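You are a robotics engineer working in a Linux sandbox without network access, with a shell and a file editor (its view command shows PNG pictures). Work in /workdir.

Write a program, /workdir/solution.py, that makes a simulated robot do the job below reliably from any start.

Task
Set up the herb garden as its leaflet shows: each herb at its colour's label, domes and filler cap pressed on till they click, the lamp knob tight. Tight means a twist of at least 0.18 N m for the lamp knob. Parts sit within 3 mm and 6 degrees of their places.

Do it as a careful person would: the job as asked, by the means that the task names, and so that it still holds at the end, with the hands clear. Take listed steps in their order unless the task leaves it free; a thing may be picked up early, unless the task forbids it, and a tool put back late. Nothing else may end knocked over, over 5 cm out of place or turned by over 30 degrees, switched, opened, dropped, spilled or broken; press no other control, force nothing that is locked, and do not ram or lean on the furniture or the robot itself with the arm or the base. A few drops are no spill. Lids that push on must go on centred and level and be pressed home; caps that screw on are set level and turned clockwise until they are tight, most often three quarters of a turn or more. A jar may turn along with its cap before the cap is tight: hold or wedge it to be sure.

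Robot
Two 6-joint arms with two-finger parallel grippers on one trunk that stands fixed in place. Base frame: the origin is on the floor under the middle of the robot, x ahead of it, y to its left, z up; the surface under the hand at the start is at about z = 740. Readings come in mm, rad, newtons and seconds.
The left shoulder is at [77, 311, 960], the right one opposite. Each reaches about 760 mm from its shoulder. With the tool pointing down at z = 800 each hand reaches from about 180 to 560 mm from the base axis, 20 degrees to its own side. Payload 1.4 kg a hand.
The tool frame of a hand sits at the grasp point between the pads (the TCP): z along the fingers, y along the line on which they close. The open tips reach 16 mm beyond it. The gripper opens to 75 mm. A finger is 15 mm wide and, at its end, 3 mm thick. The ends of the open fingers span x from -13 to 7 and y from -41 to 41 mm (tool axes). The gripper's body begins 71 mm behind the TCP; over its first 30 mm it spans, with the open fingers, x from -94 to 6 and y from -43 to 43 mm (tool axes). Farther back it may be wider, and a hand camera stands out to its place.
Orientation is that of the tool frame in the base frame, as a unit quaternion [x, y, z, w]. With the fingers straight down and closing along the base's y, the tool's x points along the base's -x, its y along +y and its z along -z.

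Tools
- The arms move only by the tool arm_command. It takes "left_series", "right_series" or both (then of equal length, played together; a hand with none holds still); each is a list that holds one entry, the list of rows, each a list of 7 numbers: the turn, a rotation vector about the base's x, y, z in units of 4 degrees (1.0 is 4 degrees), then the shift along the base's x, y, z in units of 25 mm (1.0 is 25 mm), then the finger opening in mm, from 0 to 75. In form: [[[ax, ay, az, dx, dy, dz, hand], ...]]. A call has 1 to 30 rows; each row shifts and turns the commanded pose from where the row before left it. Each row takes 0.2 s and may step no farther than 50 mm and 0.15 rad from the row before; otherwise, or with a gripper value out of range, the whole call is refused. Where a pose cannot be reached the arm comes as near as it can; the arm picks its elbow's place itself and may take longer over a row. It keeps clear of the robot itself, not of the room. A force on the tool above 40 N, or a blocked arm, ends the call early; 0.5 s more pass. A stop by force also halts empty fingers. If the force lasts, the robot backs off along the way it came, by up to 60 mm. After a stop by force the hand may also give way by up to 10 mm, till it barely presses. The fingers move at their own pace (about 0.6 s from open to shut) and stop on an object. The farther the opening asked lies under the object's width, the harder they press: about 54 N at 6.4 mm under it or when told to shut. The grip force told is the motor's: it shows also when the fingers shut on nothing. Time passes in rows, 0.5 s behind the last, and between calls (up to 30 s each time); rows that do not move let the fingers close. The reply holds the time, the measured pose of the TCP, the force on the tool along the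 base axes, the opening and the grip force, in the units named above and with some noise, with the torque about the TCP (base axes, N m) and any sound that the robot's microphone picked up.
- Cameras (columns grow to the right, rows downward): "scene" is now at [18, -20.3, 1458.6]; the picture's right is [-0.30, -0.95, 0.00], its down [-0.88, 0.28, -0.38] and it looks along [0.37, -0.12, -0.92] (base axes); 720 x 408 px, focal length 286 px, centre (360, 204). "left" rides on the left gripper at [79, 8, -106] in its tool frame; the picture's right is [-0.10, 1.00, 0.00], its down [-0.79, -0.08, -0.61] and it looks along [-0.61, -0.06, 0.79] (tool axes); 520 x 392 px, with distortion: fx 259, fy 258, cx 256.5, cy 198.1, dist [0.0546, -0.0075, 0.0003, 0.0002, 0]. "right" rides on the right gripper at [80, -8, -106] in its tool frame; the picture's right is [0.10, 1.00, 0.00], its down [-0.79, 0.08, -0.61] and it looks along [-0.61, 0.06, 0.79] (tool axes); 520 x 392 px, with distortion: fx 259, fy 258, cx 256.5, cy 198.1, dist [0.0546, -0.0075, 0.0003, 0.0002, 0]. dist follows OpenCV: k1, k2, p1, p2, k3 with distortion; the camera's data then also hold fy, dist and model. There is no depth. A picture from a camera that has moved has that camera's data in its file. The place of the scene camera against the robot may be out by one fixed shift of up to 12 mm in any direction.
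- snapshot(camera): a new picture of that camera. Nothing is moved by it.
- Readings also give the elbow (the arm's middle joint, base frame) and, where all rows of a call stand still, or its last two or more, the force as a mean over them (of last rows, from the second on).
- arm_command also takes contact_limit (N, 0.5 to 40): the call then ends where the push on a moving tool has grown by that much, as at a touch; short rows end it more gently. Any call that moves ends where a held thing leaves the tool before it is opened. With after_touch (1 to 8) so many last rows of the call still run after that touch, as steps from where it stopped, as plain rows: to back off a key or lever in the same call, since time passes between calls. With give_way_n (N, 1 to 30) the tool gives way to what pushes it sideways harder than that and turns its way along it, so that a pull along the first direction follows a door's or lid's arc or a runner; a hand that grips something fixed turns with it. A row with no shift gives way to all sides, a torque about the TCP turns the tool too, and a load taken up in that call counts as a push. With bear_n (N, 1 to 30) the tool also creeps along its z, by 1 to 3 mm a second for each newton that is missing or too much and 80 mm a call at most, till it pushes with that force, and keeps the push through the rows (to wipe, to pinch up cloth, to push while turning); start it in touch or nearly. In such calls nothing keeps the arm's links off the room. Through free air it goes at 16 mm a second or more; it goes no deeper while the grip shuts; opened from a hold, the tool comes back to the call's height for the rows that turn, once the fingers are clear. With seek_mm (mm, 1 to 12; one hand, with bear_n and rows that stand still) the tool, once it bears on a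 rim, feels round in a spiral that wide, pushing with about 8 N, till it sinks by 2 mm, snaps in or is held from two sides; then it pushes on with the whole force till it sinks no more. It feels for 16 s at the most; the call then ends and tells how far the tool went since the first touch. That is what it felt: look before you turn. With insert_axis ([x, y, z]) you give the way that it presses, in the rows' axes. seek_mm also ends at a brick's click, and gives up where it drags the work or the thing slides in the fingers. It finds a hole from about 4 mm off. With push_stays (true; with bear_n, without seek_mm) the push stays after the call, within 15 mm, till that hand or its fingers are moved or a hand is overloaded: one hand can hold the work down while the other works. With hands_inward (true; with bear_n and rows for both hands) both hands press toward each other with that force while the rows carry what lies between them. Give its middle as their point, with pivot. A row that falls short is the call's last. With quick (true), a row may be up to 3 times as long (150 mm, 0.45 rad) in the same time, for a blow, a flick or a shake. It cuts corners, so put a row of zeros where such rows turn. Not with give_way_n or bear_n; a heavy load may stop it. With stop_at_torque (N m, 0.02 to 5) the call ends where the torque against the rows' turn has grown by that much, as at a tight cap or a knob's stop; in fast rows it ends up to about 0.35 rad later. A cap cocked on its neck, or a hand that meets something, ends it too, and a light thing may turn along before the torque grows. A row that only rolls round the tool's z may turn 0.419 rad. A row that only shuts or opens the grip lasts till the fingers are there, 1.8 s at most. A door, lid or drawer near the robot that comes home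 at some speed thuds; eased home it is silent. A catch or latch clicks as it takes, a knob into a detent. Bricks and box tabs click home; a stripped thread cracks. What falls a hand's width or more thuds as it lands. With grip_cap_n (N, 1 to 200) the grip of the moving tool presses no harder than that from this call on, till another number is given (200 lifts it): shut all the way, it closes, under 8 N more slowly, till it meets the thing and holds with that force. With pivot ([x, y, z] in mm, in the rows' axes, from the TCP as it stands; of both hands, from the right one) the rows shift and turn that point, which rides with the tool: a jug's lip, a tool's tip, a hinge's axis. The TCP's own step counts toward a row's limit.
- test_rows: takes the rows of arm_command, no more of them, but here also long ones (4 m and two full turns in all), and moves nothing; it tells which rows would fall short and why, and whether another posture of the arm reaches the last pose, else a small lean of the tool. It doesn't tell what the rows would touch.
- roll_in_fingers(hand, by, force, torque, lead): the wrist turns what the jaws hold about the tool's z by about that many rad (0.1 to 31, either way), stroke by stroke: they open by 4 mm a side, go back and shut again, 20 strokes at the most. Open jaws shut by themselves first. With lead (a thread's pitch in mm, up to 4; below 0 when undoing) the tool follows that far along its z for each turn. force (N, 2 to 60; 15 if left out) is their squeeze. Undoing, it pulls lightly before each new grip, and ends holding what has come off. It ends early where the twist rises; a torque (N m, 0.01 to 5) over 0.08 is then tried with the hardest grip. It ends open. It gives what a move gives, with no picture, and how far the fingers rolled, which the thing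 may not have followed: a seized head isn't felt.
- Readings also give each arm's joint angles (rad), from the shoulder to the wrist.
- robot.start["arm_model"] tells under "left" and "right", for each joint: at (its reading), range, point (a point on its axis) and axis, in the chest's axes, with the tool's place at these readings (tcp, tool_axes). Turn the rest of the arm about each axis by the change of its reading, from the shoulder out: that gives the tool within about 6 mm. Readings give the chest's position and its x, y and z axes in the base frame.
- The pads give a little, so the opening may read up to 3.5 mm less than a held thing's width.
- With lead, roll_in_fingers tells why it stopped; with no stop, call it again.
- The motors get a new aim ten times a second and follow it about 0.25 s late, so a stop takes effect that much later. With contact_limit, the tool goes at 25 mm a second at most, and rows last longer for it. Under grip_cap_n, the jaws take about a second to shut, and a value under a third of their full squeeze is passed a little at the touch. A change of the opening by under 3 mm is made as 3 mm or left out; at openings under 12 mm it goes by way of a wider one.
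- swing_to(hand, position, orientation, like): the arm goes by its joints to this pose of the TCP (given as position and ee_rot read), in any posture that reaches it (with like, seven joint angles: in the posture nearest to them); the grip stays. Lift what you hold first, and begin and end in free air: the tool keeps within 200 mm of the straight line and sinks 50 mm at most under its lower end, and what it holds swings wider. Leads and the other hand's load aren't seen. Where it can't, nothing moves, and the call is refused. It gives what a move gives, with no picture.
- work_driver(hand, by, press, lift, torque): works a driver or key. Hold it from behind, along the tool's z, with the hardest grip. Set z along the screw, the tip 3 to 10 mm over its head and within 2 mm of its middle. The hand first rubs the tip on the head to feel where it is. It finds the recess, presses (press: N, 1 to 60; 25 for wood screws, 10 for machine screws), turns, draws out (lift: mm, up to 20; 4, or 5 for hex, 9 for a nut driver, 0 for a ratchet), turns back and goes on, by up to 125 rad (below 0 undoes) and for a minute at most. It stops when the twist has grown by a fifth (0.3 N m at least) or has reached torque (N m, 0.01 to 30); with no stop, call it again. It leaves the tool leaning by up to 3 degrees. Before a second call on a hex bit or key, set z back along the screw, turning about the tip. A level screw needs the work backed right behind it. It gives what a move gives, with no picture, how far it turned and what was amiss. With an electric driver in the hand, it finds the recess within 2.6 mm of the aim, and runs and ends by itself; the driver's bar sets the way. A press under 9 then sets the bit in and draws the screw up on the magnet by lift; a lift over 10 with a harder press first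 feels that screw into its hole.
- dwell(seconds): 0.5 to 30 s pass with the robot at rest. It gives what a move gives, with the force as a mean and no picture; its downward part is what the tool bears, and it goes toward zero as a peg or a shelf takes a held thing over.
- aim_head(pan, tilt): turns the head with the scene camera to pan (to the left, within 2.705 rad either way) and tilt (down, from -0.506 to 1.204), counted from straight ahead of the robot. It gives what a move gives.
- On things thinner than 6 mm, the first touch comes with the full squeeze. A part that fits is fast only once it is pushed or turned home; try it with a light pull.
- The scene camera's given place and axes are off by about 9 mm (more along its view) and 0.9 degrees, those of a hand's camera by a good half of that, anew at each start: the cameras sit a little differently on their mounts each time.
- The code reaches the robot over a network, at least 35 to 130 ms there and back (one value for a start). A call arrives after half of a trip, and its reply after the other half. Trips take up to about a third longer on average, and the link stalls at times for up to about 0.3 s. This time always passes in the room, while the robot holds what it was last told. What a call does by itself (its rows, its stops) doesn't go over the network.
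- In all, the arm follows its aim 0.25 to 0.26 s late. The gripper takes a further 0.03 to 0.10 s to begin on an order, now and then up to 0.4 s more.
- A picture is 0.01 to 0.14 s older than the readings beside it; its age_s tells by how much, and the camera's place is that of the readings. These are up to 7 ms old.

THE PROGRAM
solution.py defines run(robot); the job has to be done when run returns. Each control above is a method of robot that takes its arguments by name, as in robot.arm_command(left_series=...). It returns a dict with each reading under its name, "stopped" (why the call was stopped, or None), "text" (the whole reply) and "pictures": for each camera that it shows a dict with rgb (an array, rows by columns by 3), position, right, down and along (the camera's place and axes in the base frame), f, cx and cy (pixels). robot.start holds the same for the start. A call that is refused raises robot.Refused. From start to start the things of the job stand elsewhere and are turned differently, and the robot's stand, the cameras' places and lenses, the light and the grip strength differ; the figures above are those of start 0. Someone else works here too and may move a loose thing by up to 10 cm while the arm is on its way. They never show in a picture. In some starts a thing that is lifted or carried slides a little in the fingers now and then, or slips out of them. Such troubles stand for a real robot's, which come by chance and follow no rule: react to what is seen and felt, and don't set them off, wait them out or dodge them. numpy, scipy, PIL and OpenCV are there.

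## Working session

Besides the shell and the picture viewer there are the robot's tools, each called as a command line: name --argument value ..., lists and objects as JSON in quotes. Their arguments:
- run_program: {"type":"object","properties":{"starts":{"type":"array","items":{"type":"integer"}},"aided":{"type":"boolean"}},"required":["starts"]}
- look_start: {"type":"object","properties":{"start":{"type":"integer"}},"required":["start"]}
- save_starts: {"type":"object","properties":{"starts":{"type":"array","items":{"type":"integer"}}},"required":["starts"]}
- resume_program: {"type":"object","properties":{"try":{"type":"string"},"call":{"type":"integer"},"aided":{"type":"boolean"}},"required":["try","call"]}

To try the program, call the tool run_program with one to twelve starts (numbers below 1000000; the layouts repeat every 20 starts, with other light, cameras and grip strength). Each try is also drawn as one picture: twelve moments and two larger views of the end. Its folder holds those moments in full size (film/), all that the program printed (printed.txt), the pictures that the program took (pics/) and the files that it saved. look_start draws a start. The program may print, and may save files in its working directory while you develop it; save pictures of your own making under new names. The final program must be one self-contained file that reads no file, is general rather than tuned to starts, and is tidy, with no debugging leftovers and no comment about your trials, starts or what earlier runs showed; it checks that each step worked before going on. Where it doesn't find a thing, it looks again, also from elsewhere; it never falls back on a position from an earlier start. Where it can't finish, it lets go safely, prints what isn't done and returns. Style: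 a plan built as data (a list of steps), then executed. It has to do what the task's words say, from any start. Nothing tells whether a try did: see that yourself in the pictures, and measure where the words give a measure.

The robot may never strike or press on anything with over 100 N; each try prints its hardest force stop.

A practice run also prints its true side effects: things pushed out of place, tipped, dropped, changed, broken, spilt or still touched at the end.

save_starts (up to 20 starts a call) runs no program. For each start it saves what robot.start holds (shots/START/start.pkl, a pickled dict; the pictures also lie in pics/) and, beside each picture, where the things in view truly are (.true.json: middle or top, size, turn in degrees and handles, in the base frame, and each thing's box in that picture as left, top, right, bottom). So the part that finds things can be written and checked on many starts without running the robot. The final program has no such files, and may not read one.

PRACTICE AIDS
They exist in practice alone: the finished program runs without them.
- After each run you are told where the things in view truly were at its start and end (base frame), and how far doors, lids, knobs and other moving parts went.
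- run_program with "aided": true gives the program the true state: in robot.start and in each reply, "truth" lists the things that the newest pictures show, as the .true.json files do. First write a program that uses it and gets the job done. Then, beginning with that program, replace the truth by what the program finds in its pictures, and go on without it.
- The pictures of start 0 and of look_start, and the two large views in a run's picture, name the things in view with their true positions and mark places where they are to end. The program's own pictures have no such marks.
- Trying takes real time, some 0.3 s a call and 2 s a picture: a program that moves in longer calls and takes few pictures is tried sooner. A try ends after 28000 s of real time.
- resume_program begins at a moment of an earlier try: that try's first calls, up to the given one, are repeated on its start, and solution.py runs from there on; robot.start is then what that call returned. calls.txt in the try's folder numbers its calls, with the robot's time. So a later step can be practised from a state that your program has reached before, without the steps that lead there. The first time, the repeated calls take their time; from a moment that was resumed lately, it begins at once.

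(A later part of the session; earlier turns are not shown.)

```bash
cd /workdir; cat src/head.txt src/b_kit.py src/e_arm.py
```

```text
"""Sets up the herb garden as its leaflet shows.

The parts are found by laying models of them on the cameras' pictures. The same pictures correct the soft arms
before every grasp and every insertion. PLAN, at the end, lists the steps; each one checks its result, and after
a trouble it begins again from how things then stand.
"""
from a_geom import *

# ---------------------------------------------------------------- the kit (mm; origins at the middle of the foot, x to the back)

WHITE, PALE, GREY, BLACK = (245, 236, 225), (180, 172, 160), (153, 153, 143), (66, 63, 60)
STEEL, RUBBER, HOLE = (170, 165, 155), (48, 48, 48), (60, 49, 40)
BLUE, FOAM, SOIL = (80, 135, 182), (42, 102, 152), (50, 34, 22)
HERBS = {"basil": (80, 150, 68), "dill": (234, 185, 57), "thyme": (144, 91, 163), "chive": (234, 126, 59)}
HOLES = [(36, -52), (36, 52), (-26, -52), (-26, 52)]
LABELS = [(5.2, -52.2), (5.2, 52.2), (-58.4, -52.2), (-58.4, 52.2)]
FILLER, SOCKET, PUMP_POCKET, FILTER_POCKET = (-44, 0), (85, 0), (0, 22), (0, -24)
TANK, RIM, FLOOR, DECK_TOP, BOSS = (68.1, 88.2), 58, 6, 12, 18.3


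def slab(half, corner, profile, at=(0, 0), n=5):
    return sweep([(corner + out, z) for out, z in profile], np.subtract(half, corner), at, n)


def handle(half, x, low, high):
    return slab(half, 2.5, [(0, low), (0, high - 2.5), (-0.7, high - 0.7), (-2.4, high)], (x, 0), 2)


def deck_solids(herbs=()):
    return ([(GREY, slab(TANK, 16, [(0, 7), (0, DECK_TOP)])), (GREY, handle((18.4, 5), 7, DECK_TOP, 29)),
             (GREY, block(np.subtract(TANK, 20), 0, 7)), (HOLE, patch(ring(10.2, DECK_TOP, at=FILLER)))]
            + [(HOLE, patch(ring(16.6, DECK_TOP, at=at))) for at in HOLES]
            + [(HERBS[herb], patch(ring(0, DECK_TOP, (4.1, 18), at, 0))) for herb, at in zip(herbs, LABELS)])


class Kind:
    """A sort of part. folds: how many ways round it looks the same (0: round); tips: the height at which the fingertips
    hold it; widths: its width between them, by the tool's yaw on it; squeeze: the grip that it takes (N)."""

    def __init__(self, solids, count=1, folds=0, tips=None, widths=None, squeeze=None, hold=0, shape=Shape):
        self.solids, self.shape, self.count, self.folds = solids, shape(solids), count, folds
        self.tips, self.widths, self.squeeze, self.hold = tips, widths, squeeze, hold
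        self.height = self.shape.points[:, 2].max()

    @property
    def steady(self):
        """The lean (degrees) from which it surely drops back onto its foot."""
        foot = np.ptp(self.shape.points[self.shape.points[:, 2] < 1, :2], axis=0).min() / 2
        return 0.65 * np.degrees(np.arctan2(foot, self.shape.skin(4)[:, 2].mean()))

    def stances(self):
        """The poses in which it can lie on a level and that look different, upright first."""
        def height(turn):
            return self.shape.skin(4).mean(0) @ turn[2] + self.shape.depth(turn)

        def corners(turn):
            return set(map(tuple, np.round((self.shape.points - self.shape.middle) @ turn.T)))

        turns = [min((about(axis, angle) for angle in range(70, 111)), key=height) for axis in "yx"[:1 + bool(self.folds)]]
        turns = [turn for turn in turns + [about("y", 180)] if height(turn) < 35 and corners(turn) != corners(np.eye(3))]
        return [np.eye(4)] + [pose(self.shape.depth(turn) * UP, turn) for turn in turns]


KIT = {
    "tank": Kind([(WHITE, slab(TANK, 16, [(0, 0), (0, RIM), (-4, RIM), (-4, FLOOR)])), (WHITE, frame((7.2, 12.5), 6.3, 20, 56, SOCKET)),
                  (PALE, patch(ring(12, FLOOR, np.subtract(TANK, 16), n=5))),
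                  (GREY, frame((15, 21), 4, FLOOR, 16, PUMP_POCKET)), (GREY, frame((17.8, 7.9), 3, FLOOR, 17.7, FILTER_POCKET))],
                 folds=1, tips=36, widths={90: 4}, squeeze=50, hold=-66),
    "deck": Kind(deck_solids(), folds=1, tips=15, widths={0: 10}, squeeze=50, hold=3),
    "lamp": Kind([(WHITE, slab((32, 75), 14, [(-1.5, 0), (0, 1.5), (0, 10.1), (-1.5, 11.6)])), (GREY, handle((20.6, 5.8), 13.3, 11.6, 26.8)),
                  (WHITE, block((20.4, 13), 0, 10.7, (52.4, 0))), (WHITE, frame((5.5, 8.2), 6.8, 0, BOSS, SOCKET))],
                 folds=1, tips=14.5, widths={0: 11.6}, squeeze=50, hold=13.7),
    "mast": Kind([(SHEEN, slab((6.9, 11.9), 1.2, [(0, 0), (0, 135.5)], n=1)), (BLACK, block((5.4, 8.2), 135.5, 153.7)),
                  (BLACK, sweep([(2.7, 153.7), (2.7, 168)], n=4))], folds=2, tips=100, widths={0: 24, 90: 14}, squeeze=35),
    "pump": Kind([(BLACK, block((14, 19.8), 0, 31.2)), (GREY, sweep([(4.5, 31.2), (4.5, 44)], n=5))],
                 folds=2, tips=16, widths={0: 40, 90: 28}, squeeze=25),
    "filter": Kind([(FOAM, block((17, 7), 0, 34))], folds=2, tips=18, widths={0: 14, 90: 34}, squeeze=25),
    "basket": Kind([(WHITE, sweep([(12.1, 0), (16.7, 38), (20.6, 38), (20.6, 45.8), (19.6, 47.6), (14.4, 47.6), (13.2, 46), (9.5, 4)]))],
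                   count=4, tips=41, widths={0: 41}, squeeze=10),
    **{herb: Kind([(SOIL, sweep([(9.2, 0), (12.3, 36), (12.4, 50.2)])), (colour, sweep([(12.5, 50.2), (12.5, 56)]))],
                  tips=47, widths={0: 25}, squeeze=6) for herb, colour in HERBS.items()},
    "cap": Kind([(BLUE, sweep([(13, 8), (13, 18.8), (11.5, 20.5)])), (RUBBER, sweep([(9, 0), (9, 8)]))], tips=11, widths={0: 26}, squeeze=15),
    "knob": Kind([(BLACK, sweep([(7.7, 0), (7.7, 5), (12.2, 5), (12.2, 16)])), ((5, 5, 5), patch(ring(3, 16, n=5)))],
                 tips=5.5, widths={0: 24.5}, squeeze=25),
    "dome": Kind([(GLASS, sweep([(22.9, 0), (22.2, 23), (20.4, 28), (13.3, 33.8), (1, 35.8)]))],
                 count=4, tips=12, widths={0: 47}, squeeze=8),
    "holder": Kind([(STEEL, sweep([(11.2, 0), (14.6, 0), (14.6, 14), (11.2, 14)], tube=True))], count=0),
    "stand": Kind([(STEEL, frame((7.8, 12.9), 4, 0, 17.8))], count=0, folds=2),
    "mat": Kind([(MAT, slab((169.5, 349.5), 19.5, [(0, -9), (0, 0)]))], count=0, folds=2, shape=Ground),
}
STANDS_IN = {"mast": "stand", **{herb: "holder" for herb in HERBS}}
MAST_IN_STAND = Shape([(MAT, KIT["mast"].solids[0][1]), KIT["mast"].solids[1], *KIT["stand"].solids])     # its sides mirror the mat
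TANK_IN_SHADE = Shape(KIT["tank"].solids[:2] + [(HOLE, patch(ring(16, RIM, np.subtract(TANK, 16), n=5)))])


class Thing:
    """Something in the room. host is what it has been built onto, stand what it came in, refuge where it may be left."""

    def __init__(self, name, T, shape=None):
        self.name, self.kind, self.pose = name, KIT.get(name), T
        self.shape = shape or self.kind.shape
        self.host = self.stand = None
        self.lost, self.refuge = False, T

    @property
    def middle(self):
        return carry(self.pose, self.shape.middle)

    @property
    def in_stand(self):
        return bool(self.stand) and np.linalg.norm(between(self.stand.pose, self.pose)[:3]) < 8

    @property
    def upright(self):
        return lean_of(self.pose) < 20

    def covers(self, other):
        """Whether the other's middle lies over this thing's ground plan."""
        plan = carry(self.pose, self.shape.points)[:, :2].astype(np.float32)
        return cv2.pointPolygonTest(cv2.convexHull(plan), other.middle[:2].tolist(), True) > -6


# ---------------------------------------------------------------- the hand (tool frame)

# Cuts through a finger: z, then x of its edges near to and far from the camera, then y of its inner and outer face.
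FINGER = np.array([(-63.3, 8.6, -89.7, 3.1, 22.6), (-54.2, 7.7, -67.8, 2.7, 22.7), (-31, 6.1, -48.5, 2.3, 14.9),
                   (-12.2, 6.1, -30.7, 0.7, 7), (15.7, 5.1, -7.6, 0, 2.6)])
TIP, PAD, TIPS = np.array([-1.5, 0, 15.7]), np.array([-2.0, 0, 10]), np.array([(5.1, 0, 15.7), (-7.6, 0, 15.7)])


def finger(side, pad=0.0):
    cuts = FINGER + pad * np.array([0.5, 1, -1, -1, 1])
    points = np.array([[(near, inner, z), (near, outer, z), (far, outer, z), (far, inner, z)] for z, near, far, inner, outer in cuts])
    faces = sweep([(0, z) for z in cuts[:, 0]], (1, 1), n=0)[1]
    return Shape([(RUBBER, (points.reshape(-1, 3) * [1, side, 1], faces[:, ::side]))])


FINGERS = {side: finger(side) for side in (1, -1)}
SCREENS = {side: finger(side, 1.0) for side in (1, -1)}
BODY = Shape([(RUBBER, block((53, 50), -101, -60, (-43, 0))), (RUBBER, block((45, 42), -190, -101, (-44, 0)))])
CAMERA = Shape([(RUBBER, hull([(x + dx, y, z + dz) for x, z, r in ((82, -109, 17), (5, -170, 10))
                               for dx in (-r, r) for dz in (-r, r) for y in (-r - 8, r + 8)]))])


def hand_parts(tool, width):
    """What of a hand hides things from its camera."""
    return [Thing("finger", tool @ pose((0, side * width / 2, 0)), SCREENS[side]) for side in (1, -1)] + [Thing("hand", tool, BODY)]


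def hand_points(width):
    """Points all over a hand that is open so wide."""
    return np.vstack([FINGERS[side].skin(5) + (0, side * width / 2, 0) for side in (1, -1)] + [BODY.skin(6), CAMERA.skin(8)])
from c_chain import *

# ---------------------------------------------------------------- moving a soft arm

STIFFNESS = np.array([80.0, 80, 80, 10, 10, 10])          # N m per rad
SLACK = np.array([4.8, 14.4, 5.5, 3.8, 4, 3.6]) / 1000    # rad by which a joint trails its aim
PLAY = np.array([2, 0.9, 0, 0, 0.5, 0.4]) / 1000          # rad by which it trails its reading
BENT = 0.5                                                # rad at the elbow: a straighter arm is unsteady
FLAWS = np.diag(np.repeat([0.03, 3, 0.02, 3], [6, 3, 3, 3]))
BULK = np.array([(82, 0, -109, 1), (0, 0, -190, 1)])      # camera and wrist, which keep off the robot's trunk
UNSTEADY = np.diag(np.repeat([0.9, 0.004], 3))            # what steady flaws leave unexplained of the tool's pose


class Trouble(Exception):
    """A step did not go as it should."""


class Stopped(Trouble):
    """The robot ended a move early."""


class Arm:
    """Poses are true ones. They come from the joints by a chain whose flaws are learnt from the hand's camera,
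    plus the error that the last picture still showed."""

    def __init__(self, robot, side):
        self.robot, self.side, self.sign = robot, side, 1 if side == "left" else -1
        self.chain, self.ideal, self.doubt = Chain(robot.start, side), Chain(robot.start, side), FLAWS ** 2
        self.q = self.ideal.rest
        self.error, self.way, self.sag = np.zeros((3, 6))
        self.read(robot.start)
        self.aim, self.opening = self.told, 75
        self.mount = inverse(self.pose) @ Picture(robot.start["pictures"][side]).told
        self.held = self.grasp = self.span = None
        self.heard = ""

    def read(self, reply):
        angles = np.array(reply[self.side + "_joint angles"])[self.chain.real]
        self.q = np.clip(self.q, angles - PLAY, angles + PLAY)
        self.told = pose(reply[self.side + "_position"], Rotation.from_quat(reply[self.side + "_ee_rot"]).as_matrix())
        self.width, self.force = reply[self.side + "_grip_width"], np.array(reply[self.side + "_contact_force"])
        self.torque = np.array(reply[self.side + "_ft_torque"])

    @property
    def pose(self):
        return nudged(self.chain.forward(self.q)[0], self.error)

    def spread(self):
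        """How far the tool's pose may be out."""
        slopes = self.chain.bending(self.q)
        return np.linalg.cholesky(slopes @ self.doubt @ slopes.T + UNSTEADY ** 2)

    def learn(self, q, true_pose):
        """Takes in where the tool was seen at these joint angles; a surprise counts for less."""
        slopes, miss = self.chain.bending(q), between(self.chain.forward(q)[0], true_pose)
        known = slopes @ self.doubt @ slopes.T
        surprise = miss @ np.linalg.solve(known + UNSTEADY ** 2, miss)
        gain = self.doubt @ slopes.T @ np.linalg.inv(known + UNSTEADY ** 2 * (1 + surprise / 3))
        self.chain.bend(gain @ miss)
        self.doubt = self.doubt - gain @ slopes @ self.doubt + (FLAWS / 300) ** 2

    def correct(self, true_pose):
        self.learn(self.q, true_pose)
        self.error = between(self.chain.forward(self.q)[0], true_pose)

    def as_read(self, poses):
        poses = np.array(poses)
        poses[..., :3, 3] -= self.error[:3]
        poses[..., :3, :3] = spin(-self.error[3:]) @ poses[..., :3, :3]
        return poses

    def reaches(self, poses, spare=0):
        """Which of these poses are in reach, with so many mm to spare."""
        poses = self.as_read(poses)
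        bulk = poses @ BULK.T
        free = np.all((bulk[..., 0, :] > 195) | (np.abs(bulk[..., 1, :]) > 230), -1)
        poses[..., :2, 3] += spare * unit(poses[..., :2, 3] - self.chain.points[0, :2])
        q, miss = self.chain.solve(poses, self.chain.rest)
        play = np.minimum(q - self.chain.low, self.chain.high - q).min(-1)
        return free & (miss < 0.5) & (play > 0.005 * spare) & (q[..., 2] > BENT)

    def leaning(self, poses):
        """The poses, leant back toward the shoulder as far as it takes to reach them."""
        leans = np.radians(np.arange(0, 36, 3))
        axes = [np.cross(np.r_[unit(T[:2, 3] - self.chain.points[0, :2]), 0], UP) for T in poses]
        tries = np.array([[nudged(T, np.r_[0, 0, 0, lean * axis]) for lean in leans] for T, axis in zip(poses, axes)])
        least = self.reaches(tries.reshape(-1, 4, 4), 4).reshape(len(poses), -1).argmax(1)
        eased = np.max(least - np.abs(np.subtract.outer(range(len(poses)), range(len(poses)))), 1)
        return list(tries[np.arange(len(poses)), eased])

    def play(self, aims, rest=1, **options):
        """Commands these poses one after the other."""
        rows = []
        for aim in aims:
            step = between(self.aim, aim)
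            n = int(max(np.linalg.norm(step[:3]) / 48, np.linalg.norm(step[3:]) / 0.145)) + 1
            rows += [[*(np.degrees(step[3:]) / 4 / n).tolist(), *(step[:3] / 25 / n).tolist(), float(self.opening)]] * n
            self.aim = aim
        rows += [[0.0] * 6 + [float(self.opening)]] * rest
        for first in range(0, len(rows), 30):
            reply = self.robot.arm_command(**{self.side + "_series": [rows[first:first + 30]]}, **options)
            self.read(reply)
            self.heard += reply["text"]
            if reply["stopped"]:
                self.aim = self.told
            if self.held:
                self.keep(reply["stopped"] or "")
            if reply["stopped"]:
                raise Stopped(f"the {self.side} arm stopped: {reply['stopped']}")

    def keep(self, stop):
        """Carries the held thing along, unless it has slipped out."""
        thing = self.held
        thing.pose = self.pose @ self.grasp
        if "left the tool" in stop or self.width < self.span - 6:
            self.held, thing.lost = None, True
            raise Trouble(f"the {thing.name} has slipped out of the fingers")

    def follow(self, poses, loads=None, rest=1, **options):
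        """One pose a row, each joint led by its friction; loads are what the tool is to exert (N, N m)."""
        self.error = self.error * np.exp(-(apart(self.pose, poses[-1]) / 80) ** 2)
        for seed in (self.q, self.chain.rest):
            path, miss = self.chain.solve(self.as_read(poses), seed)
            if miss.max() < 3:
                break
        else:
            raise Trouble(f"the {self.side} arm does not reach")
        aims, turning = [], self.q.copy()
        for k, q in enumerate(path):
            ahead = path[min(k + 1, len(path) - 1)] - turning
            moves = np.abs(ahead) > 0.0008
            self.way, turning = np.where(moves, np.sign(ahead), self.way), np.where(moves, q, turning)
            aims.append(q + self.way * SLACK)
            if loads is not None:
                aims[-1] += (loads[k] * np.repeat([0.001, 1], 3)) @ self.chain.forward(path[k])[1] / STIFFNESS
        self.play([nudged(aim, self.sag) for aim in self.ideal.forward(np.array(aims))[0]], rest, **options)
        return between(*self.ideal.forward(np.array([self.q, path[-1]]))[0])

    def line(self, goal, pace):
        """Poses on the straight way to the goal, at most `pace` mm apart, easing in at the end."""
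        start = self.pose
        step = between(start, goal)
        n = int(max(np.linalg.norm(step[:3]), 250 * np.linalg.norm(step[3:])) / pace * 1.4) + 1
        return [nudged(start, step * (1 - (1 - k / n) ** 1.4)) for k in range(1, n + 1)]

    def glide(self, poses):
        """Follows poses through free air, and learns from where the tool comes to rest."""
        most = np.repeat([4, 0.016], 3)
        self.sag = np.clip(self.sag + 0.3 * np.clip(self.follow(poses), -most, most), -4 * most, 4 * most)

    def settle(self, goal, within, pace=12, point=(0, 0, 0), tries=3):
        """Goes to the goal, till the given point of the tool is within so many mm of its place."""
        for _ in range(tries):
            miss = carry(self.pose, point) - carry(goal, point)
            if np.hypot(*miss[:2]) < within and abs(miss[2]) < 0.6 + within and np.linalg.norm(between(self.pose, goal)[3:]) < 0.01 + 0.01 * within:
                break
            self.glide(self.line(goal, pace))

    def fingers(self, opening, squeeze=None):
        self.opening = opening
        self.play([], 2, **({"grip_cap_n": squeeze} if squeeze else {}))
```

```bash
cd /workdir; cat src/g_way.py src/h_trouble.py
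```

```text
from f_bench import *

# ---------------------------------------------------------------- keeping clear

class Relief:
    """How high things stand over the bench, each widened by some margins. Round the kit other things may stand."""
    CELL, CORNER, CELLS, MARGINS = 2.0, np.array([120.0, -560]), (360, 560), np.array([0, 2, 4, 6, 10, 16])

    def __init__(self, bench, without=()):
        x, y = np.indices(self.CELLS) * self.CELL + self.CORNER[:, None, None]
        low, high = bench.extent
        aside = np.clip(2 * (np.maximum(y - high[1], low[1] - y) - 25), 0, 110)
        height = (bench.level + np.where(x > high[0] + 50, 290, aside)).astype(np.float32)
        tops = []
        for thing in bench.things:
            if not (thing.lost or thing in without):
                upward = thing.shape.normals @ thing.pose[2, :3] > 0.2
                tops += list(carry(thing.pose, thing.shape.points)[thing.shape.faces[upward]])
        built = np.zeros_like(height)
        for face in sorted(tops, key=lambda face: face[:, 2].max()):
            cells = np.round((face[:, :2] - self.CORNER) / self.CELL).astype(np.int32)
            cv2.fillConvexPoly(built, cells[:, ::-1].copy(), float(face[:, 2].max()))
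        discs = [cv2.getStructuringElement(cv2.MORPH_ELLIPSE, (margin + 1, margin + 1)) for margin in self.MARGINS]
        self.heights = np.dstack([cv2.dilate(np.maximum(height, built), disc) for disc in discs])

    def under(self, poses, points):
        """The height of each point at each pose, and the widened heights under it."""
        poses = np.asarray(poses, np.float32)
        at = points.astype(np.float32) @ poses[:, :3, :3].swapaxes(1, 2) + poses[:, None, :3, 3]
        cells = np.clip(np.round((at[..., :2] - self.CORNER) / self.CELL).astype(int), 0, np.subtract(self.CELLS, 1))
        return at[..., 2], self.heights[cells[..., 0], cells[..., 1]]

    def room(self, poses, points, landing):
        """How many mm the points keep clear at each pose. What lies just under the landing ones is harmless."""
        rooms = []
        for some in np.array_split(poses, len(poses) * len(points) // 10 ** 6 + 1):
            z, heights = self.under(some, points)
            heights -= 8 * ((heights < z.min(1)[:, None, None]) & np.reshape(landing, (-1, 1)))
            rooms.append(np.minimum(z[..., None] - heights, self.MARGINS).max(2).min(1))
        return np.concatenate(rooms)

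    def lift(self, poses, points):
        """How much higher each pose has to be to keep well clear."""
        z, heights = self.under(poses, points)
        return np.maximum((heights[..., -1] - z).max(1) + self.MARGINS[-1], 0)

    def ground(self, poses, shape):
        """At what height a shape's origin comes to rest when it is lowered at each pose; it slips by what its rim only grazes."""
        skin = shape.skin(shape.radius / 4)
        heights = self.under(poses, shape.middle + 0.8 * (skin - shape.middle))[1][..., 0]
        return (heights - poses[:, 2, :3] @ skin.T).max(1)


def travel(bench, arm, goal):
    """Up, over all that is in the way, and to the goal or as low over it as keeps well clear."""
    points = hand_points(max(arm.width, arm.opening))
    if arm.held:
        points = np.r_[points, carry(arm.grasp, arm.held.shape.skin(8))]
    start, relief = arm.pose, Relief(bench, [arm.held])
    step = between(start, goal)
    shares = np.linspace(0, 1, int(max(np.linalg.norm(step[:2]), 200 * np.linalg.norm(step[3:])) / 10) + 2)
    way = [blend(start, goal, share) for share in shares]
    z = np.array([T[2, 3] for T in way])
    safe = maximum_filter1d(z + relief.lift(way, points) - step[2] * shares, 5) + step[2] * shares
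    safe = np.minimum(np.maximum.accumulate(safe), np.maximum.accumulate(safe[::-1])[::-1])
    corners = [start] + [raised(T, height) for T, height in zip(way, safe - z)]
    steps = np.array([between(a, b) for a, b in zip(corners, corners[1:])])
    length = np.r_[0, np.cumsum(np.linalg.norm(steps * [1, 1, 1.5, 250, 250, 250], axis=1) + 1e-6)]
    n = int(length[-1] / (20 if arm.held else 28) * 1.25) + 2
    time = np.arange(1, n + 1) / n
    marks = np.interp(length[-1] * (time - 0.1 * np.sin(2 * np.pi * time)), length, np.arange(len(length)) - 1e-9)
    arm.glide(arm.leaning([nudged(corners[int(mark)], steps[int(mark)] * (mark - int(mark))) for mark in marks]))


def park(bench, arm):
    """Takes a hand to its own side; one that holds something stays low over the mat."""
    goal = pose((0, arm.sign * 225, 25)) @ bench.site @ inverse(arm.grasp) if arm.held else bench.spot(arm, PARKED)
    if np.linalg.norm(between(arm.pose, goal)[:2 if arm.held else 3]) > 60:
        travel(bench, arm, goal)


def only(bench, arm):
    """Gets the other hand out of the way."""
    for other in bench.arms:
        if other is not arm:
            park(bench, other)


# ---------------------------------------------------------------- choosing grasps and places

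TILTS, YAWS = np.arange(0, 46, 3), np.arange(-90, 91, 15)


@dataclasses.dataclass
class Grasp:
    """An arm, its tool's pose on a thing, the thing's width there, the pose to which the arm can bring it,
    and by how much the fingers open wider."""
    arm: Arm
    tool: np.ndarray
    width: float
    goal: np.ndarray = None
    play: float = 16


def lowest_tip(turn):
    return min(TIPS, key=lambda corner: corner @ turn[2, :3])


def gripping(tips, yaw, tilt):
    """The tool in a part's frame: the pads on its upright axis, the fingertips down to that height."""
    turn = pointing(yaw, tilt)
    return pose([*-(turn @ PAD)[:2], tips - turn[2] @ lowest_tip(turn)], turn)


def strain(arm, relief, tools, width, lift):
    """What speaks against each of these poses: being out of reach, or close to things."""
    tools, points = np.array(tools), hand_points(width)
    cost, good = np.full(len(tools), np.inf), arm.reaches(tools, 12) & arm.reaches(raised(tools, lift), 6)
    if good.any():
        room = relief.room(tools[good], points, points[:, 2] > -25)
        facing = np.degrees(np.arctan2(*(tools[good, :2, 3] - arm.chain.points[0, :2]).T[::-1]))
        twist = np.abs((np.array([yaw_of(T) for T in tools[good]]) - facing / 2 + 180) % 360 - 180)
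        cost[good] = np.where(room > 1, 60 / np.maximum(room, 1) + 0.04 * twist, np.inf)
    return cost


def choose_grasp(bench, thing, goal, rise):
    """The best grasp to bring an upright thing to its goal, which is turned to suit if the thing is round; or None."""
    kind, relief, rated = thing.kind, Relief(bench, [thing]), [(-np.inf, None)]
    turns = (0, 180) if kind.folds else YAWS - yaw_of(thing.pose)
    holds = [(yaw + turn, width) for yaw, width in kind.widths.items() for turn in turns]
    tools = np.array([[pose((kind.hold, 0, 0)) @ gripping(kind.tips, yaw, tilt) for tilt in TILTS] for yaw, _ in holds])
    if kind.folds != 1:
        turn = yaw_of(inverse(goal) @ thing.pose)
        goal = goal @ pose(turn=about("z", 180 * round(turn / 180) if kind.folds else turn))
    for arm in bench.idle():
        taking, leaving = np.zeros((2, len(holds), len(TILTS)))
        for k, (_, width) in enumerate(holds):
            taking[k] = strain(arm, relief, thing.pose @ tools[k], width + 16, 40)
            leaving[k] = strain(arm, relief, goal @ tools[k], width + 8, rise)
        cost = taking[:, None] + leaving + 0.25 * np.abs(TILTS - 8)
        for i, j, k in np.argwhere(cost < np.inf):
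            turn = holds[j][0] - holds[i][0]
            if not kind.folds or turn % (360 / kind.folds) == 0:
                rated.append((-cost[i, j, k], Grasp(arm, tools[i, k], holds[i][1], goal @ pose(turn=about("z", turn)))))
    return best(rated)


def any_grips(thing, T):
    """(tool, width) in a thing's frame for the ways to take it where it lies anyhow at T: across it, or by its ends."""
    kind, grips = thing.kind, []
    turns = (0, 180) if kind.folds else np.degrees(np.arctan2(T[2, 1], T[2, 0])) + np.arange(0, 360, 20)
    lines = [(about("z", yaw + turn)[:, 1], min(kind.tips + 7, kind.height - 4), width) for yaw, width in kind.widths.items() for turn in turns]
    lines += [(sign * UP, kind.height / 2, kind.height) for sign in (1, -1) if kind.height < 60]
    floor = T[2, 3] - thing.shape.depth(T) + 2.5
    for line, height, width in lines:
        x, y, z = T[:3, :3] @ line
        for tilt in range(-45, 51, 5) if abs(z) < 0.4 else ():
            turn = about("z", np.degrees(np.arctan2(-x, y))) @ about("x", np.degrees(np.arcsin(z))) @ pointing(0, tilt)
            tool = pose(carry(T, (kind.hold, 0, height)) - turn @ PAD, turn)
            lowest = carry(tool, lowest_tip(tool))[2] - abs(z) * (width / 2 + 8)
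            grips.append((inverse(T) @ raised(tool, max(floor - lowest, 0)), width))
    return grips


def any_grasps(bench, relief, thing):
    """(cost, grasp) for the grips that a hand can have on a thing where it lies, the best first."""
    found = []
    for arm, play in itertools.product(bench.idle(), (14, 7)):
        for width, grips in itertools.groupby(any_grips(thing, thing.pose), lambda grip: grip[1]):
            tools = np.array([tool for tool, _ in grips])
            costs = strain(arm, relief, thing.pose @ tools, width + play, 40) + 10 * (1 + (thing.pose @ tools)[:, 2, 2]) + 200 / play
            found += [(cost, Grasp(arm, tool, width, play=play)) for cost, tool in zip(costs, tools) if cost < np.inf]
    return sorted(found, key=lambda pair: pair[0])


def free_places(bench, relief, thing, grasp, turn):
    """The costs and poses of places where a thing so held can be left, turned so but for its yaw."""
    low, high = bench.extent
    draws = bench.chance.uniform([*low, 0], [*high, 360], (2500, 3))
    places = np.array([pose((x, y, bench.level + thing.shape.depth(turn)), about("z", yaw) @ turn) for x, y, yaw in draws])
    plans = (places[:, :2, :3] @ thing.shape.points.T + places[:, :2, 3:]).swapaxes(1, 2)
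    room = relief.room(raised(places, 8), thing.shape.skin(8), True) * np.all((plans > low) & (plans < high), (1, 2))
    places, costs = places[room > 5], 60 / room[room > 5]
    costs = costs + strain(grasp.arm, relief, places @ grasp.tool, grasp.width + 11, 30) if len(places) else costs
    return costs[costs < np.inf], places[costs < np.inf]


def righting(bench, relief, thing, places):
    """What it costs to take a thing up from each of these places, all alike but for their yaw, so that it can be set upright."""
    costs = np.full(len(places), 100.0)
    for (tool, width), arm in itertools.product(any_grips(thing, places[0]), bench.idle()):
        if abs((places[0] @ tool)[2, 1]) < 0.1 and abs(tool[2, 1]) < 0.1 and abs(tilt_of(tool) - 4) < 34 + 0.3 * thing.kind.tips + thing.kind.steady:
            costs = np.minimum(costs, strain(arm, relief, places @ tool, width + 12, 40))
    return costs


def choose_turn(bench, thing, without=()):
    """The best grasp to set a thing upright on a free place, else to lay it where it can be set upright next; or None."""
    relief = Relief(bench, [thing, *without])
    moves = [(cost + 0.2 * abs(tilt), grasp, pointing(0, tilt) @ grasp.tool[:3, :3].T)
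             for cost, grasp in any_grasps(bench, relief, thing) for tilt in range(-60, 71, 5)]
    for lean, within in ((0, thing.kind.steady), (90, 22), (lean_of(thing.pose), 10)):
        rated, tried = [], set()
        for cost, grasp, turn in sorted(moves, key=lambda move: move[0] + 0.7 * abs(lean_of(move[2]) - lean)):
            sort = (grasp.arm, *np.round(6 * np.r_[turn[2, 2], (turn @ grasp.tool[:3, :3])[2]]))
            if abs(lean_of(turn) - lean) < within and sort not in tried and len(rated) < 4 and len(tried) < 16:
                tried.add(sort)
                costs, places = free_places(bench, relief, thing, grasp, turn)
                if len(places):
                    costs = costs + cost + 0.7 * abs(lean_of(turn) - lean) + (righting(bench, relief, thing, places) if lean else 0)
                    rated.append((-costs.min(), dataclasses.replace(grasp, goal=places[costs.argmin()])))
        if rated:
            return best(rated)
    return None


def next_to_move(bench, thing):
    """The thing itself if a hand can take it where it lies, else a loose part that hems it in."""
    near = [other for other in bench.standing([thing]) if other.kind.count and not other.host and other.shape.radius < 50]
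    near.sort(key=lambda other: np.linalg.norm(other.middle - thing.middle))
    for k, other in enumerate([thing] + near[:4]):
        if choose_turn(bench, thing, near[:k]):
            return other
    raise Trouble(f"no hand can take the {thing.name} where it lies")
from h_skills import *

# ---------------------------------------------------------------- after a trouble


def glance(bench, place, height, aside):
    """A view from so high over a place, turned aside from the arm's own direction: the picture, and what hides things."""
    for arm in bench.arms:
        if arm.held and arm.sign * place[1] > 120:
            rid(bench, arm)
    arm = bench.nearest(place)
    only(bench, arm)
    arm.opening = 75
    yaw = aside + np.degrees(np.arctan2(*(place[:2] - arm.chain.points[0, :2])[::-1]))
    travel(bench, arm, pose(place + height * UP, pointing(yaw, 0)))
    bench.look(arm)
    return bench.picture, bench.standing() + bench.screens(arm)


def rate(relief, thing, T, views, spread):
    """(merit, pose) of a guess at a thing's pose, once it is fitted to some views. It should neither float nor sink into the mat."""
    guess = Thing(thing.name, T, thing.shape)
    views = [(picture, [guess], screens) for picture, screens in views]
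    fit(views, [Freedom([guess], spread)], (5, 4, 3), (3, 2), placed=False)
    merits = []
    for view in views:
        share, count = Outline(*view, True).agreement()[guess]
        merits.append(share * count / (count + 6) + 0.6 * max(likeness(view[0], guess.shape, guess.pose[None], 0)[0], 0.3))
    height = guess.pose[2, 3]
    amiss = max(relief.heights.min() + guess.shape.depth(guess.pose) - height, height - relief.ground(guess.pose[None], guess.shape)[0])
    return np.mean(merits) - 0.03 * max(amiss - 3, 0), guess.pose


def guesses(bench, relief, thing, view, place, reach, likely=()):
    """The best (merit, pose) that a view offers for a thing, within reach of a place or at one of the likely poses."""
    ground, poses = functools.partial(relief.ground, shape=thing.shape), list(likely)
    for stance in thing.kind.stances():
        folds = thing.kind.folds if abs(stance[2, 2]) > 0.9 else 1
        found = search(view[0], thing.shape, folds, stance, *np.clip(place[:2] + [[-reach], [reach]], *REGION), 1, ground)
        found = [T for score, T in found[:3] if score > 0.15]
        poses += found + [slanted(view[0], thing.shape, T, ground) for T in found[:2]]
    rated = [rate(relief, thing, T, [view], loose(3, 1, 2, 6)) for T in poses]
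    twins = [other.middle for other in bench.standing() if other.name == thing.name]
    rated = [(merit, T) for merit, T in rated if all(np.linalg.norm(carry(T, thing.shape.middle) - at) > 15 for at in twins)]
    return sorted(rated, key=lambda pair: -pair[0])[:5]


def seek(bench, thing, likely=()):
    """Looks for a lost thing, from where it was last outward, and makes sure of it from a second side."""
    likely = [thing.pose, *likely] + ([thing.stand.pose] if thing.stand else [])
    last = np.r_[np.clip(thing.middle[:2], *bench.extent), bench.level + 30]
    places = [np.array((x, y, last[2])) for x in np.linspace(*bench.extent[:, 0], 5)[1::2] for y in np.linspace(*bench.extent[:, 1], 9)[1::2]]
    places = [last] + sorted(places, key=lambda place: np.linalg.norm(place - last))
    for k, place in enumerate(places[:1] + places + places[1:]):
        aside = 30 * (-1) ** (k + k // (len(places) + 1))
        view, relief = glance(bench, place, 120, aside), Relief(bench, [arm.held for arm in bench.arms])
        rated = guesses(bench, relief, thing, view, place, 150, likely)
        print("  glance", place, [round(float(merit), 2) for merit, _ in rated])
        if rated and rated[0][0] > 0.75:
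            place = carry(rated[0][1], thing.shape.middle)
            second = glance(bench, place, 85, -aside)
            rated += guesses(bench, relief, thing, second, place, 25)
            merit, T = max((rate(relief, thing, T, [view, second], loose(4, 4, 6, 8)) for _, T in rated), key=lambda pair: pair[0])
            print("  second", round(merit, 2), T[:3, 3], round(lean_of(T)))
            if merit > 0.85:
                flat = lean_of(T) < 8 and abs(T[2, 3] - bench.level) < 4
                move(bench.group(thing), (lying(T, bench.level) if flat else T) @ inverse(thing.pose))
                thing.lost = False
                return True
    return False


def rid(bench, arm):
    """Leaves what the arm holds on a free place; failing that, at its refuge."""
    thing = arm.held
    if thing.name == "tank":
        thing.pose = lying(thing.pose, bench.level)
        return let_go(arm)
    costs, places = free_places(bench, Relief(bench, [thing]), thing, Grasp(arm, inverse(arm.grasp), arm.width), thing.refuge[:3, :3])
    put_down(bench, arm, places[costs.argmin()] if len(places) and thing.name not in ("deck", "mast") else thing.refuge)


def recover(bench, keep=None, likely=()):
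    """Frees the hands of all but the thing to keep, and finds what is lost."""
    for arm in bench.arms:
        if arm.held and arm.held is not keep:
            rid(bench, arm)
        if not arm.held and arm.opening == 0:
            let_go(arm)
    for thing in bench.things:
        if thing.lost and not seek(bench, thing, likely):
            if not (thing.shape.clear and likely):
                raise Trouble(f"the {thing.name} is not to be found")
            thing.pose, thing.lost = likely[0], False      # clear plastic doesn't show on the deck: it is felt for


def fetch(bench, thing, goal, rise):
    """Picks a thing up to bring it to the goal, after setting it upright and within reach if need be."""
    for arm in bench.arms:
        if arm.held is thing:
            return Grasp(arm, inverse(arm.grasp), arm.span, goal)
    for _ in range(6):
        if thing.upright and choose_grasp(bench, thing, goal, rise):
            break
        if bench.idle() == bench.arms:
            moved = next_to_move(bench, thing)
            grasp = take(bench, moved, lambda: choose_turn(bench, moved))
            put_down(bench, grasp.arm, grasp.goal)
        recover(bench)
    return take(bench, thing, lambda: thing.upright and choose_grasp(bench, thing, goal, rise))
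```

```bash
cd /workdir; cat src/h_skills.py src/i_job.py
```

```text
from g_way import *

# ---------------------------------------------------------------- handling parts

DRAG = 3.0                                                # N that it takes to slide the empty tank
PECKS = np.array([(0, 0), (1, 0), (-1, 0), (0, 1), (0, -1), (2, 0), (-2, 0), (1, 1), (-1, -1), (1, -1), (-1, 1), (3, 0), (-3, 0)]) * (1.7, 1.2)
TIGHT = 0.3                                               # N m, well over what is asked: the reading is rough


def downward(forces):
    return np.outer(forces, [0, 0, -1, 0, 0, 0])


def behold(bench, arm, thing, least=0.3):
    """Looks at a thing, which has to be there; twice if it shows badly."""
    for _ in range(2):
        share, count = share_of(bench.look(arm, thing), bench.group(thing))
        if share >= least or count < (40 if arm.held else 12):
            return
        arm.play([], 3)
    thing.lost = not thing.host and bool(thing.kind.count)
    raise Trouble(f"the {thing.name} is not where it was")


def servo(bench, arm, goal, focus, within, point=TIP, looks=3):
    """Moves and looks by turns till that point of the tool is at its place; goal() follows what is seen."""
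    for done in range(1, looks + 3):
        was = focus.pose
        arm.settle(goal(), within, point=point, tries=2)
        behold(bench, arm, focus, 0 if focus.shape.clear else 0.2)
        if apart(was, focus.pose) > 10:
            raise Trouble(f"the {focus.name} has moved")
        miss = carry(arm.pose, point) - carry(goal(), point)
        spare = 0 if done < looks else 2 if done < looks + 2 else 6
        if np.hypot(*miss[:2]) < within + 0.3 + spare and abs(miss[2]) < 1 + within + spare:
            return
    raise Trouble(f"the {arm.side} hand does not get to the {focus.name}")


def take(bench, thing, choose, lift=24, blind=False):
    """Picks a thing up by the grasp that choose() gives, and chooses anew if the thing has moved meanwhile."""
    for _ in range(4):
        grasp, planned = choose(), thing.pose
        if not grasp:
            raise Trouble(f"no hand can bring the {thing.name} to its place")
        arm, tool = grasp.arm, grasp.tool
        only(bench, arm)
        arm.opening = grasp.width + grasp.play
        over = carry(planned, thing.shape.points)[:, 2].max() - carry(planned @ tool, TIP)[2] + 10
        back = pose(over * UP if over < 70 else about("z", yaw_of(planned @ tool)) @ (-45, 0, 10))
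        travel(bench, arm, back @ planned @ tool)
        bench.look(arm) if blind else behold(bench, arm, thing)
        if apart(planned, thing.pose) < 15:
            break
    arm.settle(back @ thing.pose @ tool, 2.5, tries=2)
    servo(bench, arm, lambda: thing.pose @ tool, thing, 1.2)
    arm.fingers(0, thing.kind.squeeze)
    if abs(arm.width - grasp.width) > 4.5:
        thing.lost = True
        raise Trouble(f"the fingers missed the {thing.name}")
    for focus in (thing, None):
        closing = arm.pose[:3, 1]
        thing.pose = pose(closing * (closing @ carry(arm.pose, PAD) - closing @ carry(thing.pose @ tool, PAD))) @ thing.pose
        if focus:
            bench.look(arm, focus)
    arm.held, arm.grasp, arm.span, thing.refuge = thing, inverse(arm.pose) @ thing.pose, grasp.width, thing.pose
    bench.hush()
    arm.glide(arm.line(raised(arm.pose, lift), 6))
    return grasp


def let_go(arm):
    """Opens the fingers a little and draws them up."""
    arm.held = None
    arm.fingers(min(arm.width + 11, 75))
    arm.glide(arm.leaning(arm.line(raised(arm.pose, 25), 8)))


def put_down(bench, arm, place):
    """Sets the held part on the mat, or into its stand."""
    part = arm.held
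    only(bench, arm)
    if part.stand and np.allclose(place[:3, 3], part.stand.pose[:3, 3], atol=5):
        insert(bench, arm, part.stand, pose(turn=(inverse(part.stand.pose) @ place)[:3, :3]), part.stand.kind.height, 0.6, 3)
    else:
        travel(bench, arm, raised(place, 12) @ inverse(arm.grasp))
        for height in (4, 4, -1.5):
            bench.look(arm)
            arm.follow(arm.leaning(arm.line(raised(place, height) @ inverse(arm.grasp), 4)))
    part.lost = not part.upright or place[2, 3] > bench.level + 5
    part.pose = part.pose if part.lost else lying(part.pose, bench.level)
    let_go(arm)
    if not part.lost:
        behold(bench, arm, part)


def insert(bench, arm, host, seat, depth, within, push):
    """Brings the held part into its seat on the host, which it enters from so many mm above."""
    part = arm.held

    def goal(height, aside=(0, 0)):
        return pose(about("z", yaw_of(arm.pose)) @ (*aside, height)) @ host.pose @ seat @ inverse(arm.grasp)

    def height():
        return part.pose[2, 3] - (host.pose @ seat)[2, 3]

    only(bench, arm)
    for _ in range(3):
        was = host.pose
        travel(bench, arm, goal(depth + 12))
        behold(bench, arm, host)
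        if apart(was, host.pose) < 15:
            break
    for aside in PECKS:
        servo(bench, arm, lambda: goal(depth + 3, aside), host, within, arm.grasp[:3, 3])
        arm.follow(arm.line(goal(max(depth - 6, -1), aside), 3))
        bench.look(arm, host)
        if height() < depth - 3:
            break
        arm.glide(arm.line(goal(depth + 3, aside), 4))
    else:
        raise Trouble(f"the {part.name} does not go in")
    for load in (load for load in (0, 3, 6, 9, 13, 18, 24) if load <= push):
        if height() < 1.2:
            break
        way = arm.line(goal(-1.5), 5)
        arm.follow(way + way[-1:], downward([0] * len(way) + [load]))
        bench.look(arm, host)
    arm.follow([raised(arm.pose, -0.5)] * 2)


def press(bench, arm, part, host, force):
    """Presses on a part with the shut fingertips, harder and harder, till it clicks or the force is reached."""
    top = part.pose @ pose(part.kind.height * UP)
    turn = arm.leaning([pose(top[:3, 3] + 50 * UP, pointing(np.clip(yaw_of(arm.pose), -45, 45), 6))])[0][:3, :3]
    top = inverse(host.pose) @ top

    def goal(height):
        return pose((host.pose @ top)[:3, 3] + height * UP - turn @ lowest_tip(turn), turn)

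    only(bench, arm)
    travel(bench, arm, goal(14))
    arm.fingers(0, 10)
    servo(bench, arm, lambda: goal(6), host, 1.2)
    arm.follow(arm.line(goal(-1), 3), rest=0)
    load = 0
    with contextlib.suppress(Stopped):
        while load < force and not bench.clicked() and (goal(0) - arm.pose)[2, 3] < 4 + load / 6:
            load += 4
            arm.follow([goal(-2)] * 2, downward([load - 2, load]))
            print("   pressed", load, arm.force, between(goal(0), arm.pose)[:3], bench.clicked())
        arm.follow([goal(-2)] * 3, downward(load * np.array([0.6, 0.3, 0])), rest=0)
    arm.follow(arm.leaning([goal(5), goal(15), goal(25)]))


def draw_tank(bench, goal):
    """Draws the empty tank over the mat by its front wall."""
    tank = bench.one("tank")
    arm = take(bench, tank, lambda: choose_grasp(bench, tank, goal, 30), lift=2).arm
    tool = inverse(arm.grasp)
    for _ in range(7):
        step = between(tank.pose, goal)
        if np.hypot(*step[:2]) < 7:
            break
        way = arm.line(raised(nudged(goal, -step * [1, 1, 0, 0, 0, 1] * max(0, 1 - 70 / np.hypot(*step[:2]))), 2) @ tool, 10)
        arm.follow(way, [np.r_[DRAG * unit(step[:2]), 0, 0, 0, 0]] * len(way))
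        bench.look(arm)
    arm.follow(arm.line(lying(tank.pose, bench.level) @ inverse(arm.grasp), 4))
    tank.pose = lying(tank.pose, bench.level)
    let_go(arm)
    behold(bench, arm, tank)
    park(bench, arm)


def push_tank(bench, goal):
    """Pushes the tank away over the mat, with the back of an open finger flat on its front wall."""
    tank = bench.one("tank")
    arm = bench.nearest(tank.middle)
    turn = about("y", -9) @ pointing(-90 * arm.sign, 0)
    tool = pose((-TANK[0], 0, 50) - turn @ (-8, 42.5 * arm.sign, 0), turn)
    only(bench, arm)
    arm.opening, load = 75, 2.5 * DRAG
    travel(bench, arm, tank.pose @ pose((-25, 0, 0)) @ tool)
    bench.look(arm, tank)
    servo(bench, arm, lambda: tank.pose @ pose((-6, 0, 0)) @ tool, tank, 1.5)
    for _ in range(16):
        step = between(tank.pose, goal) * [1, 1, 0, 0, 0, 1]
        left = step[:3] @ tank.pose[:3, 0]
        if left < 14:
            break
        aim = nudged(tank.pose, step * min(0.5, 30 / left))
        way = arm.line(aim @ tool, 5)
        arm.follow(way, [np.r_[load * tank.pose[:3, 0], 0, 0, 0]] * len(way))
        short = (aim @ tool - arm.pose)[:3, 3] @ tank.pose[:3, 0]
        load = np.clip(load + 0.1 * short, 0, 12)
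        move(bench.group(tank), aim @ pose((-short, 0, 0)) @ inverse(tank.pose))
        if share_of(bench.look(arm, tank), bench.group(tank))[0] < 0.4:
            break
        print("   pushed", round(left), round(short), round(load, 1), between(tank.pose, goal) * np.repeat([1, 57.3], 3))
    arm.follow(arm.line(tank.pose @ pose((-30, 0, 0)) @ tool, 6))
    bench.look(arm, tank)
    park(bench, arm)


def screw(bench, knob):
    """Turns the knob clockwise, stroke by stroke, till it is down on the lamp and two strokes in a row end at the torque."""
    lamp, yaws, tilt = knob.host, np.arange(120, -121, -6), 30

    def hold(yaw):
        axis = knob.pose @ pose(turn=about("z", -yaw_of(knob.pose)))
        return axis @ gripping(knob.kind.tips, yaw, tilt)

    arm, yaws = max(((arm, yaws[arm.reaches([hold(yaw) for yaw in yaws], 16)]) for arm in bench.arms), key=lambda pair: len(pair[1]))
    if len(yaws) < 6:
        raise Trouble("the knob is out of reach")
    only(bench, arm)
    arm.opening, stops = 42, 0
    travel(bench, arm, raised(hold(yaws[0]), 25))
    bench.look(arm, lamp)
    for stroke in range(60):
        servo(bench, arm, lambda: hold(yaws[0]), lamp, 2, PAD, 2)
        arm.fingers(0, knob.kind.squeeze)
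        if abs(arm.width - knob.kind.widths[0]) > 4.5:
            let_go(arm)
            if bench.look(arm, lamp, knob)[knob][0] < 0.3:
                knob.host, knob.lost = None, True
            raise Trouble("the fingers missed the knob")
        try:
            arm.follow([hold(yaw) for yaw in yaws[1:]], downward(np.linspace(1.5, 0, len(yaws) - 1)), stop_at_torque=TIGHT)
            stops = 0
        except Stopped:
            stops += 1
        print("   stroke", stroke, stops, yaws[0], round(yaw_of(arm.pose)), arm.force, 100 * arm.torque, arm.width, "knob", (inverse(lamp.pose) @ knob.pose)[:3, 3], "lamp", np.degrees(spin_of(lamp.pose)))
        arm.fingers(42)
        if stops or stroke % 3 == 2:
            bench.look(arm, lamp, knob)
        if stops >= 2 and (inverse(lamp.pose) @ knob.pose)[2, 3] < BOSS + 2.5:
            return arm.glide(arm.leaning(arm.line(raised(arm.pose, 35), 8)))
        arm.glide([hold(yaw) for yaw in np.linspace(yaw_of(arm.pose), yaws[0], len(yaws) * 2 // 3)])
    raise Trouble("the knob does not get tight")
from h_trouble import *

# ---------------------------------------------------------------- the job

BEHIND = pose((178, 0, 0))                                # where the deck can wait, from the tank


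@dataclasses.dataclass
class Joint:
    """How a part goes onto its host. It enters `depth` mm above its seat, aimed to `within` mm, and may be pushed in
    with `push` N while it is held. rest is where it settles under its own weight, if that differs from the seat."""
    part: str
    seat: np.ndarray
    depth: float
    within: float
    push: float = 6
    clicks: bool = False
    host: str = "tank"
    rest: np.ndarray = None


def lift_deck(bench):
    """Takes the deck so that it could be left behind the tank, and holds it aside."""
    deck = bench.one("deck")
    recover(bench, deck)
    park(bench, fetch(bench, deck, raised(bench.site @ BEHIND, RIM), 0).arm)


def bring_tank(bench):
    """Draws the tank to where the deck lay: there both hands reach all of it."""
    tank, deck = bench.one("tank"), bench.one("deck")
    recover(bench, deck)
    if apart(tank.pose, bench.site) > 15:
        draw_tank(bench, bench.site)
    if apart(tank.pose, bench.site) > 20:
        raise Trouble("the tank has not come near enough")
    deck.refuge = tank.pose @ BEHIND


def return_tank(bench):
    recover(bench)
    push_tank(bench, bench.home)
    if apart(bench.one("tank").pose, bench.home) > 40:
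        raise Trouble("the tank is not back in its place")


def rests_at(part, T):
    miss = inverse(T) @ part.pose
    turned = abs(np.sin(np.radians(yaw_of(miss) * part.kind.folds / 2)))
    return np.linalg.norm(miss[:3, 3]) < 3.5 and lean_of(miss) < 6 and turned < 0.1


def fit_in(bench, part, host, joint):
    """Fetches a part, puts it into its seat and sees that it rests there. Tells which arm did it."""
    grasp = fetch(bench, part, host.pose @ joint.seat, joint.depth + 15)
    arm, turn = grasp.arm, pose(turn=about("z", yaw_of(inverse(host.pose @ joint.seat) @ grasp.goal)))
    if part.name == "deck":
        host.shape = TANK_IN_SHADE
    insert(bench, arm, host, joint.seat @ turn, joint.depth, joint.within, joint.push)
    left_at, rest = part.pose, (joint.seat if joint.rest is None else joint.rest) @ turn
    part.pose = host.pose @ rest
    let_go(arm)
    share, count = bench.look(arm, host, part)[part]
    print(" placed", part.name, round(share, 2), count, between(host.pose @ rest, part.pose) * np.repeat([1, 57.3], 3))
    if not part.shape.clear and count > 20 and (share < 0.55 or not rests_at(part, host.pose @ rest)):
        part.pose, part.lost = left_at, True
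        raise Trouble(f"the {part.name} is not in its place")
    return arm


def build(bench, joint):
    """Builds one part on, unless it is on already."""
    host, rest = bench.one(joint.host), joint.seat if joint.rest is None else joint.rest
    name = bench.herbs[HOLES.index(tuple(rest[:2, 3]))] if joint.part == "plug" else joint.part

    def distance(thing):
        return np.linalg.norm(between(thing.pose, host.pose @ rest)[:2])

    if any(thing.host and distance(thing) < 20 for thing in bench.named(name)):
        return
    recover(bench, bench.one("deck"), [host.pose @ T for T in [rest] + [pose((*hole, rest[2, 3])) for hole in HOLES]])
    part = min((thing for thing in bench.named(name) if not thing.host), key=distance)
    arm = bench.nearest(part.middle) if rests_at(part, host.pose @ rest) else fit_in(bench, part, host, joint)
    if name == "deck":
        move(bench.group(host), lying(part.pose, bench.level) @ inverse(host.pose))
    part.host, part.pose = host, host.pose @ rest
    try:
        for force in (24, 36):
            if joint.clicks and not bench.clicked():
                press(bench, arm, part, host, force)
    finally:
        part.host = None if joint.clicks and not bench.clicked() else host
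    if not part.host:
        rid(bench, take(bench, part, lambda: choose_grasp(bench, part, part.pose, 30), blind=True).arm)
        raise Trouble(f"the {name} does not click")
    bench.hush()


def tighten(bench, joint):
    build(bench, joint)
    recover(bench)
    screw(bench, bench.one(joint.part))


def clear_hands(bench):
    for arm in bench.arms:
        if arm.held:
            rid(bench, arm)
        if arm.opening == 0:
            let_go(arm)
        park(bench, arm)


KNOB = Joint("knob", pose((85.8, 0, 24.4), about("y", 2.3)), 8, 0.5, push=3, host="lamp")
PLAN = [
    ("find the parts", Bench.survey),
    ("lift the deck aside", lift_deck),
    ("draw the tank within reach", bring_tank),
    ("filter into the tank", build, Joint("filter", pose((*FILTER_POCKET, FLOOR)), 11.7, 0.6, push=24)),
    ("pump into the tank", build, Joint("pump", pose((*PUMP_POCKET, FLOOR)), 10, 0.6, push=13)),
    ("deck onto the tank", build, Joint("deck", pose((0, 0, 51)), 7, 0.6)),
    ("filler cap pressed on", build, Joint("cap", pose((*FILLER, 55)), 8, 0.5, push=0, clicks=True)),
    *[("basket into the deck", build, Joint("basket", pose((*hole, 25)), 38, 1.5)) for hole in HOLES],
    *[("herb at its label", build, Joint("plug", pose((*hole, 28.7)), 44, 1.2, push=3)) for hole in HOLES],
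    *[("dome pressed on", build, Joint("dome", pose((*hole, 65.8)), 7, 0.6, push=0, clicks=True)) for hole in HOLES],
    ("mast into its socket", build, Joint("mast", pose((*SOCKET, 12)), 44, 0.5, push=24)),
    ("lamp onto the mast", build, Joint("lamp", pose((0, 0, 147.6)), 18, 0.5, rest=pose((-1.3, 0, 143.2), about("y", -3.3)))),
    ("knob onto its screw", build, KNOB),
    ("knob tight", tighten, KNOB),
    ("garden back to the tank's place", return_tank),
]


def attempt(bench, words, action, *arguments):
    """Does one step; after a trouble the step begins again from how things then stand."""
    for _ in range(6):
        try:
            action(bench, *arguments)
            return True
        except (Trouble, bench.robot.Refused) as trouble:
            print(f"{words}: {trouble}")
    return False


def run(robot):
    bench = Bench(robot)
    undone = [step[0] for step in itertools.dropwhile(lambda step: attempt(bench, *step), PLAN)]
    if not attempt(bench, "hands clear", clear_hands):
        undone.append("hands clear")
    print("not done: " + "; ".join(undone) if undone else "the herb garden is set up")
```

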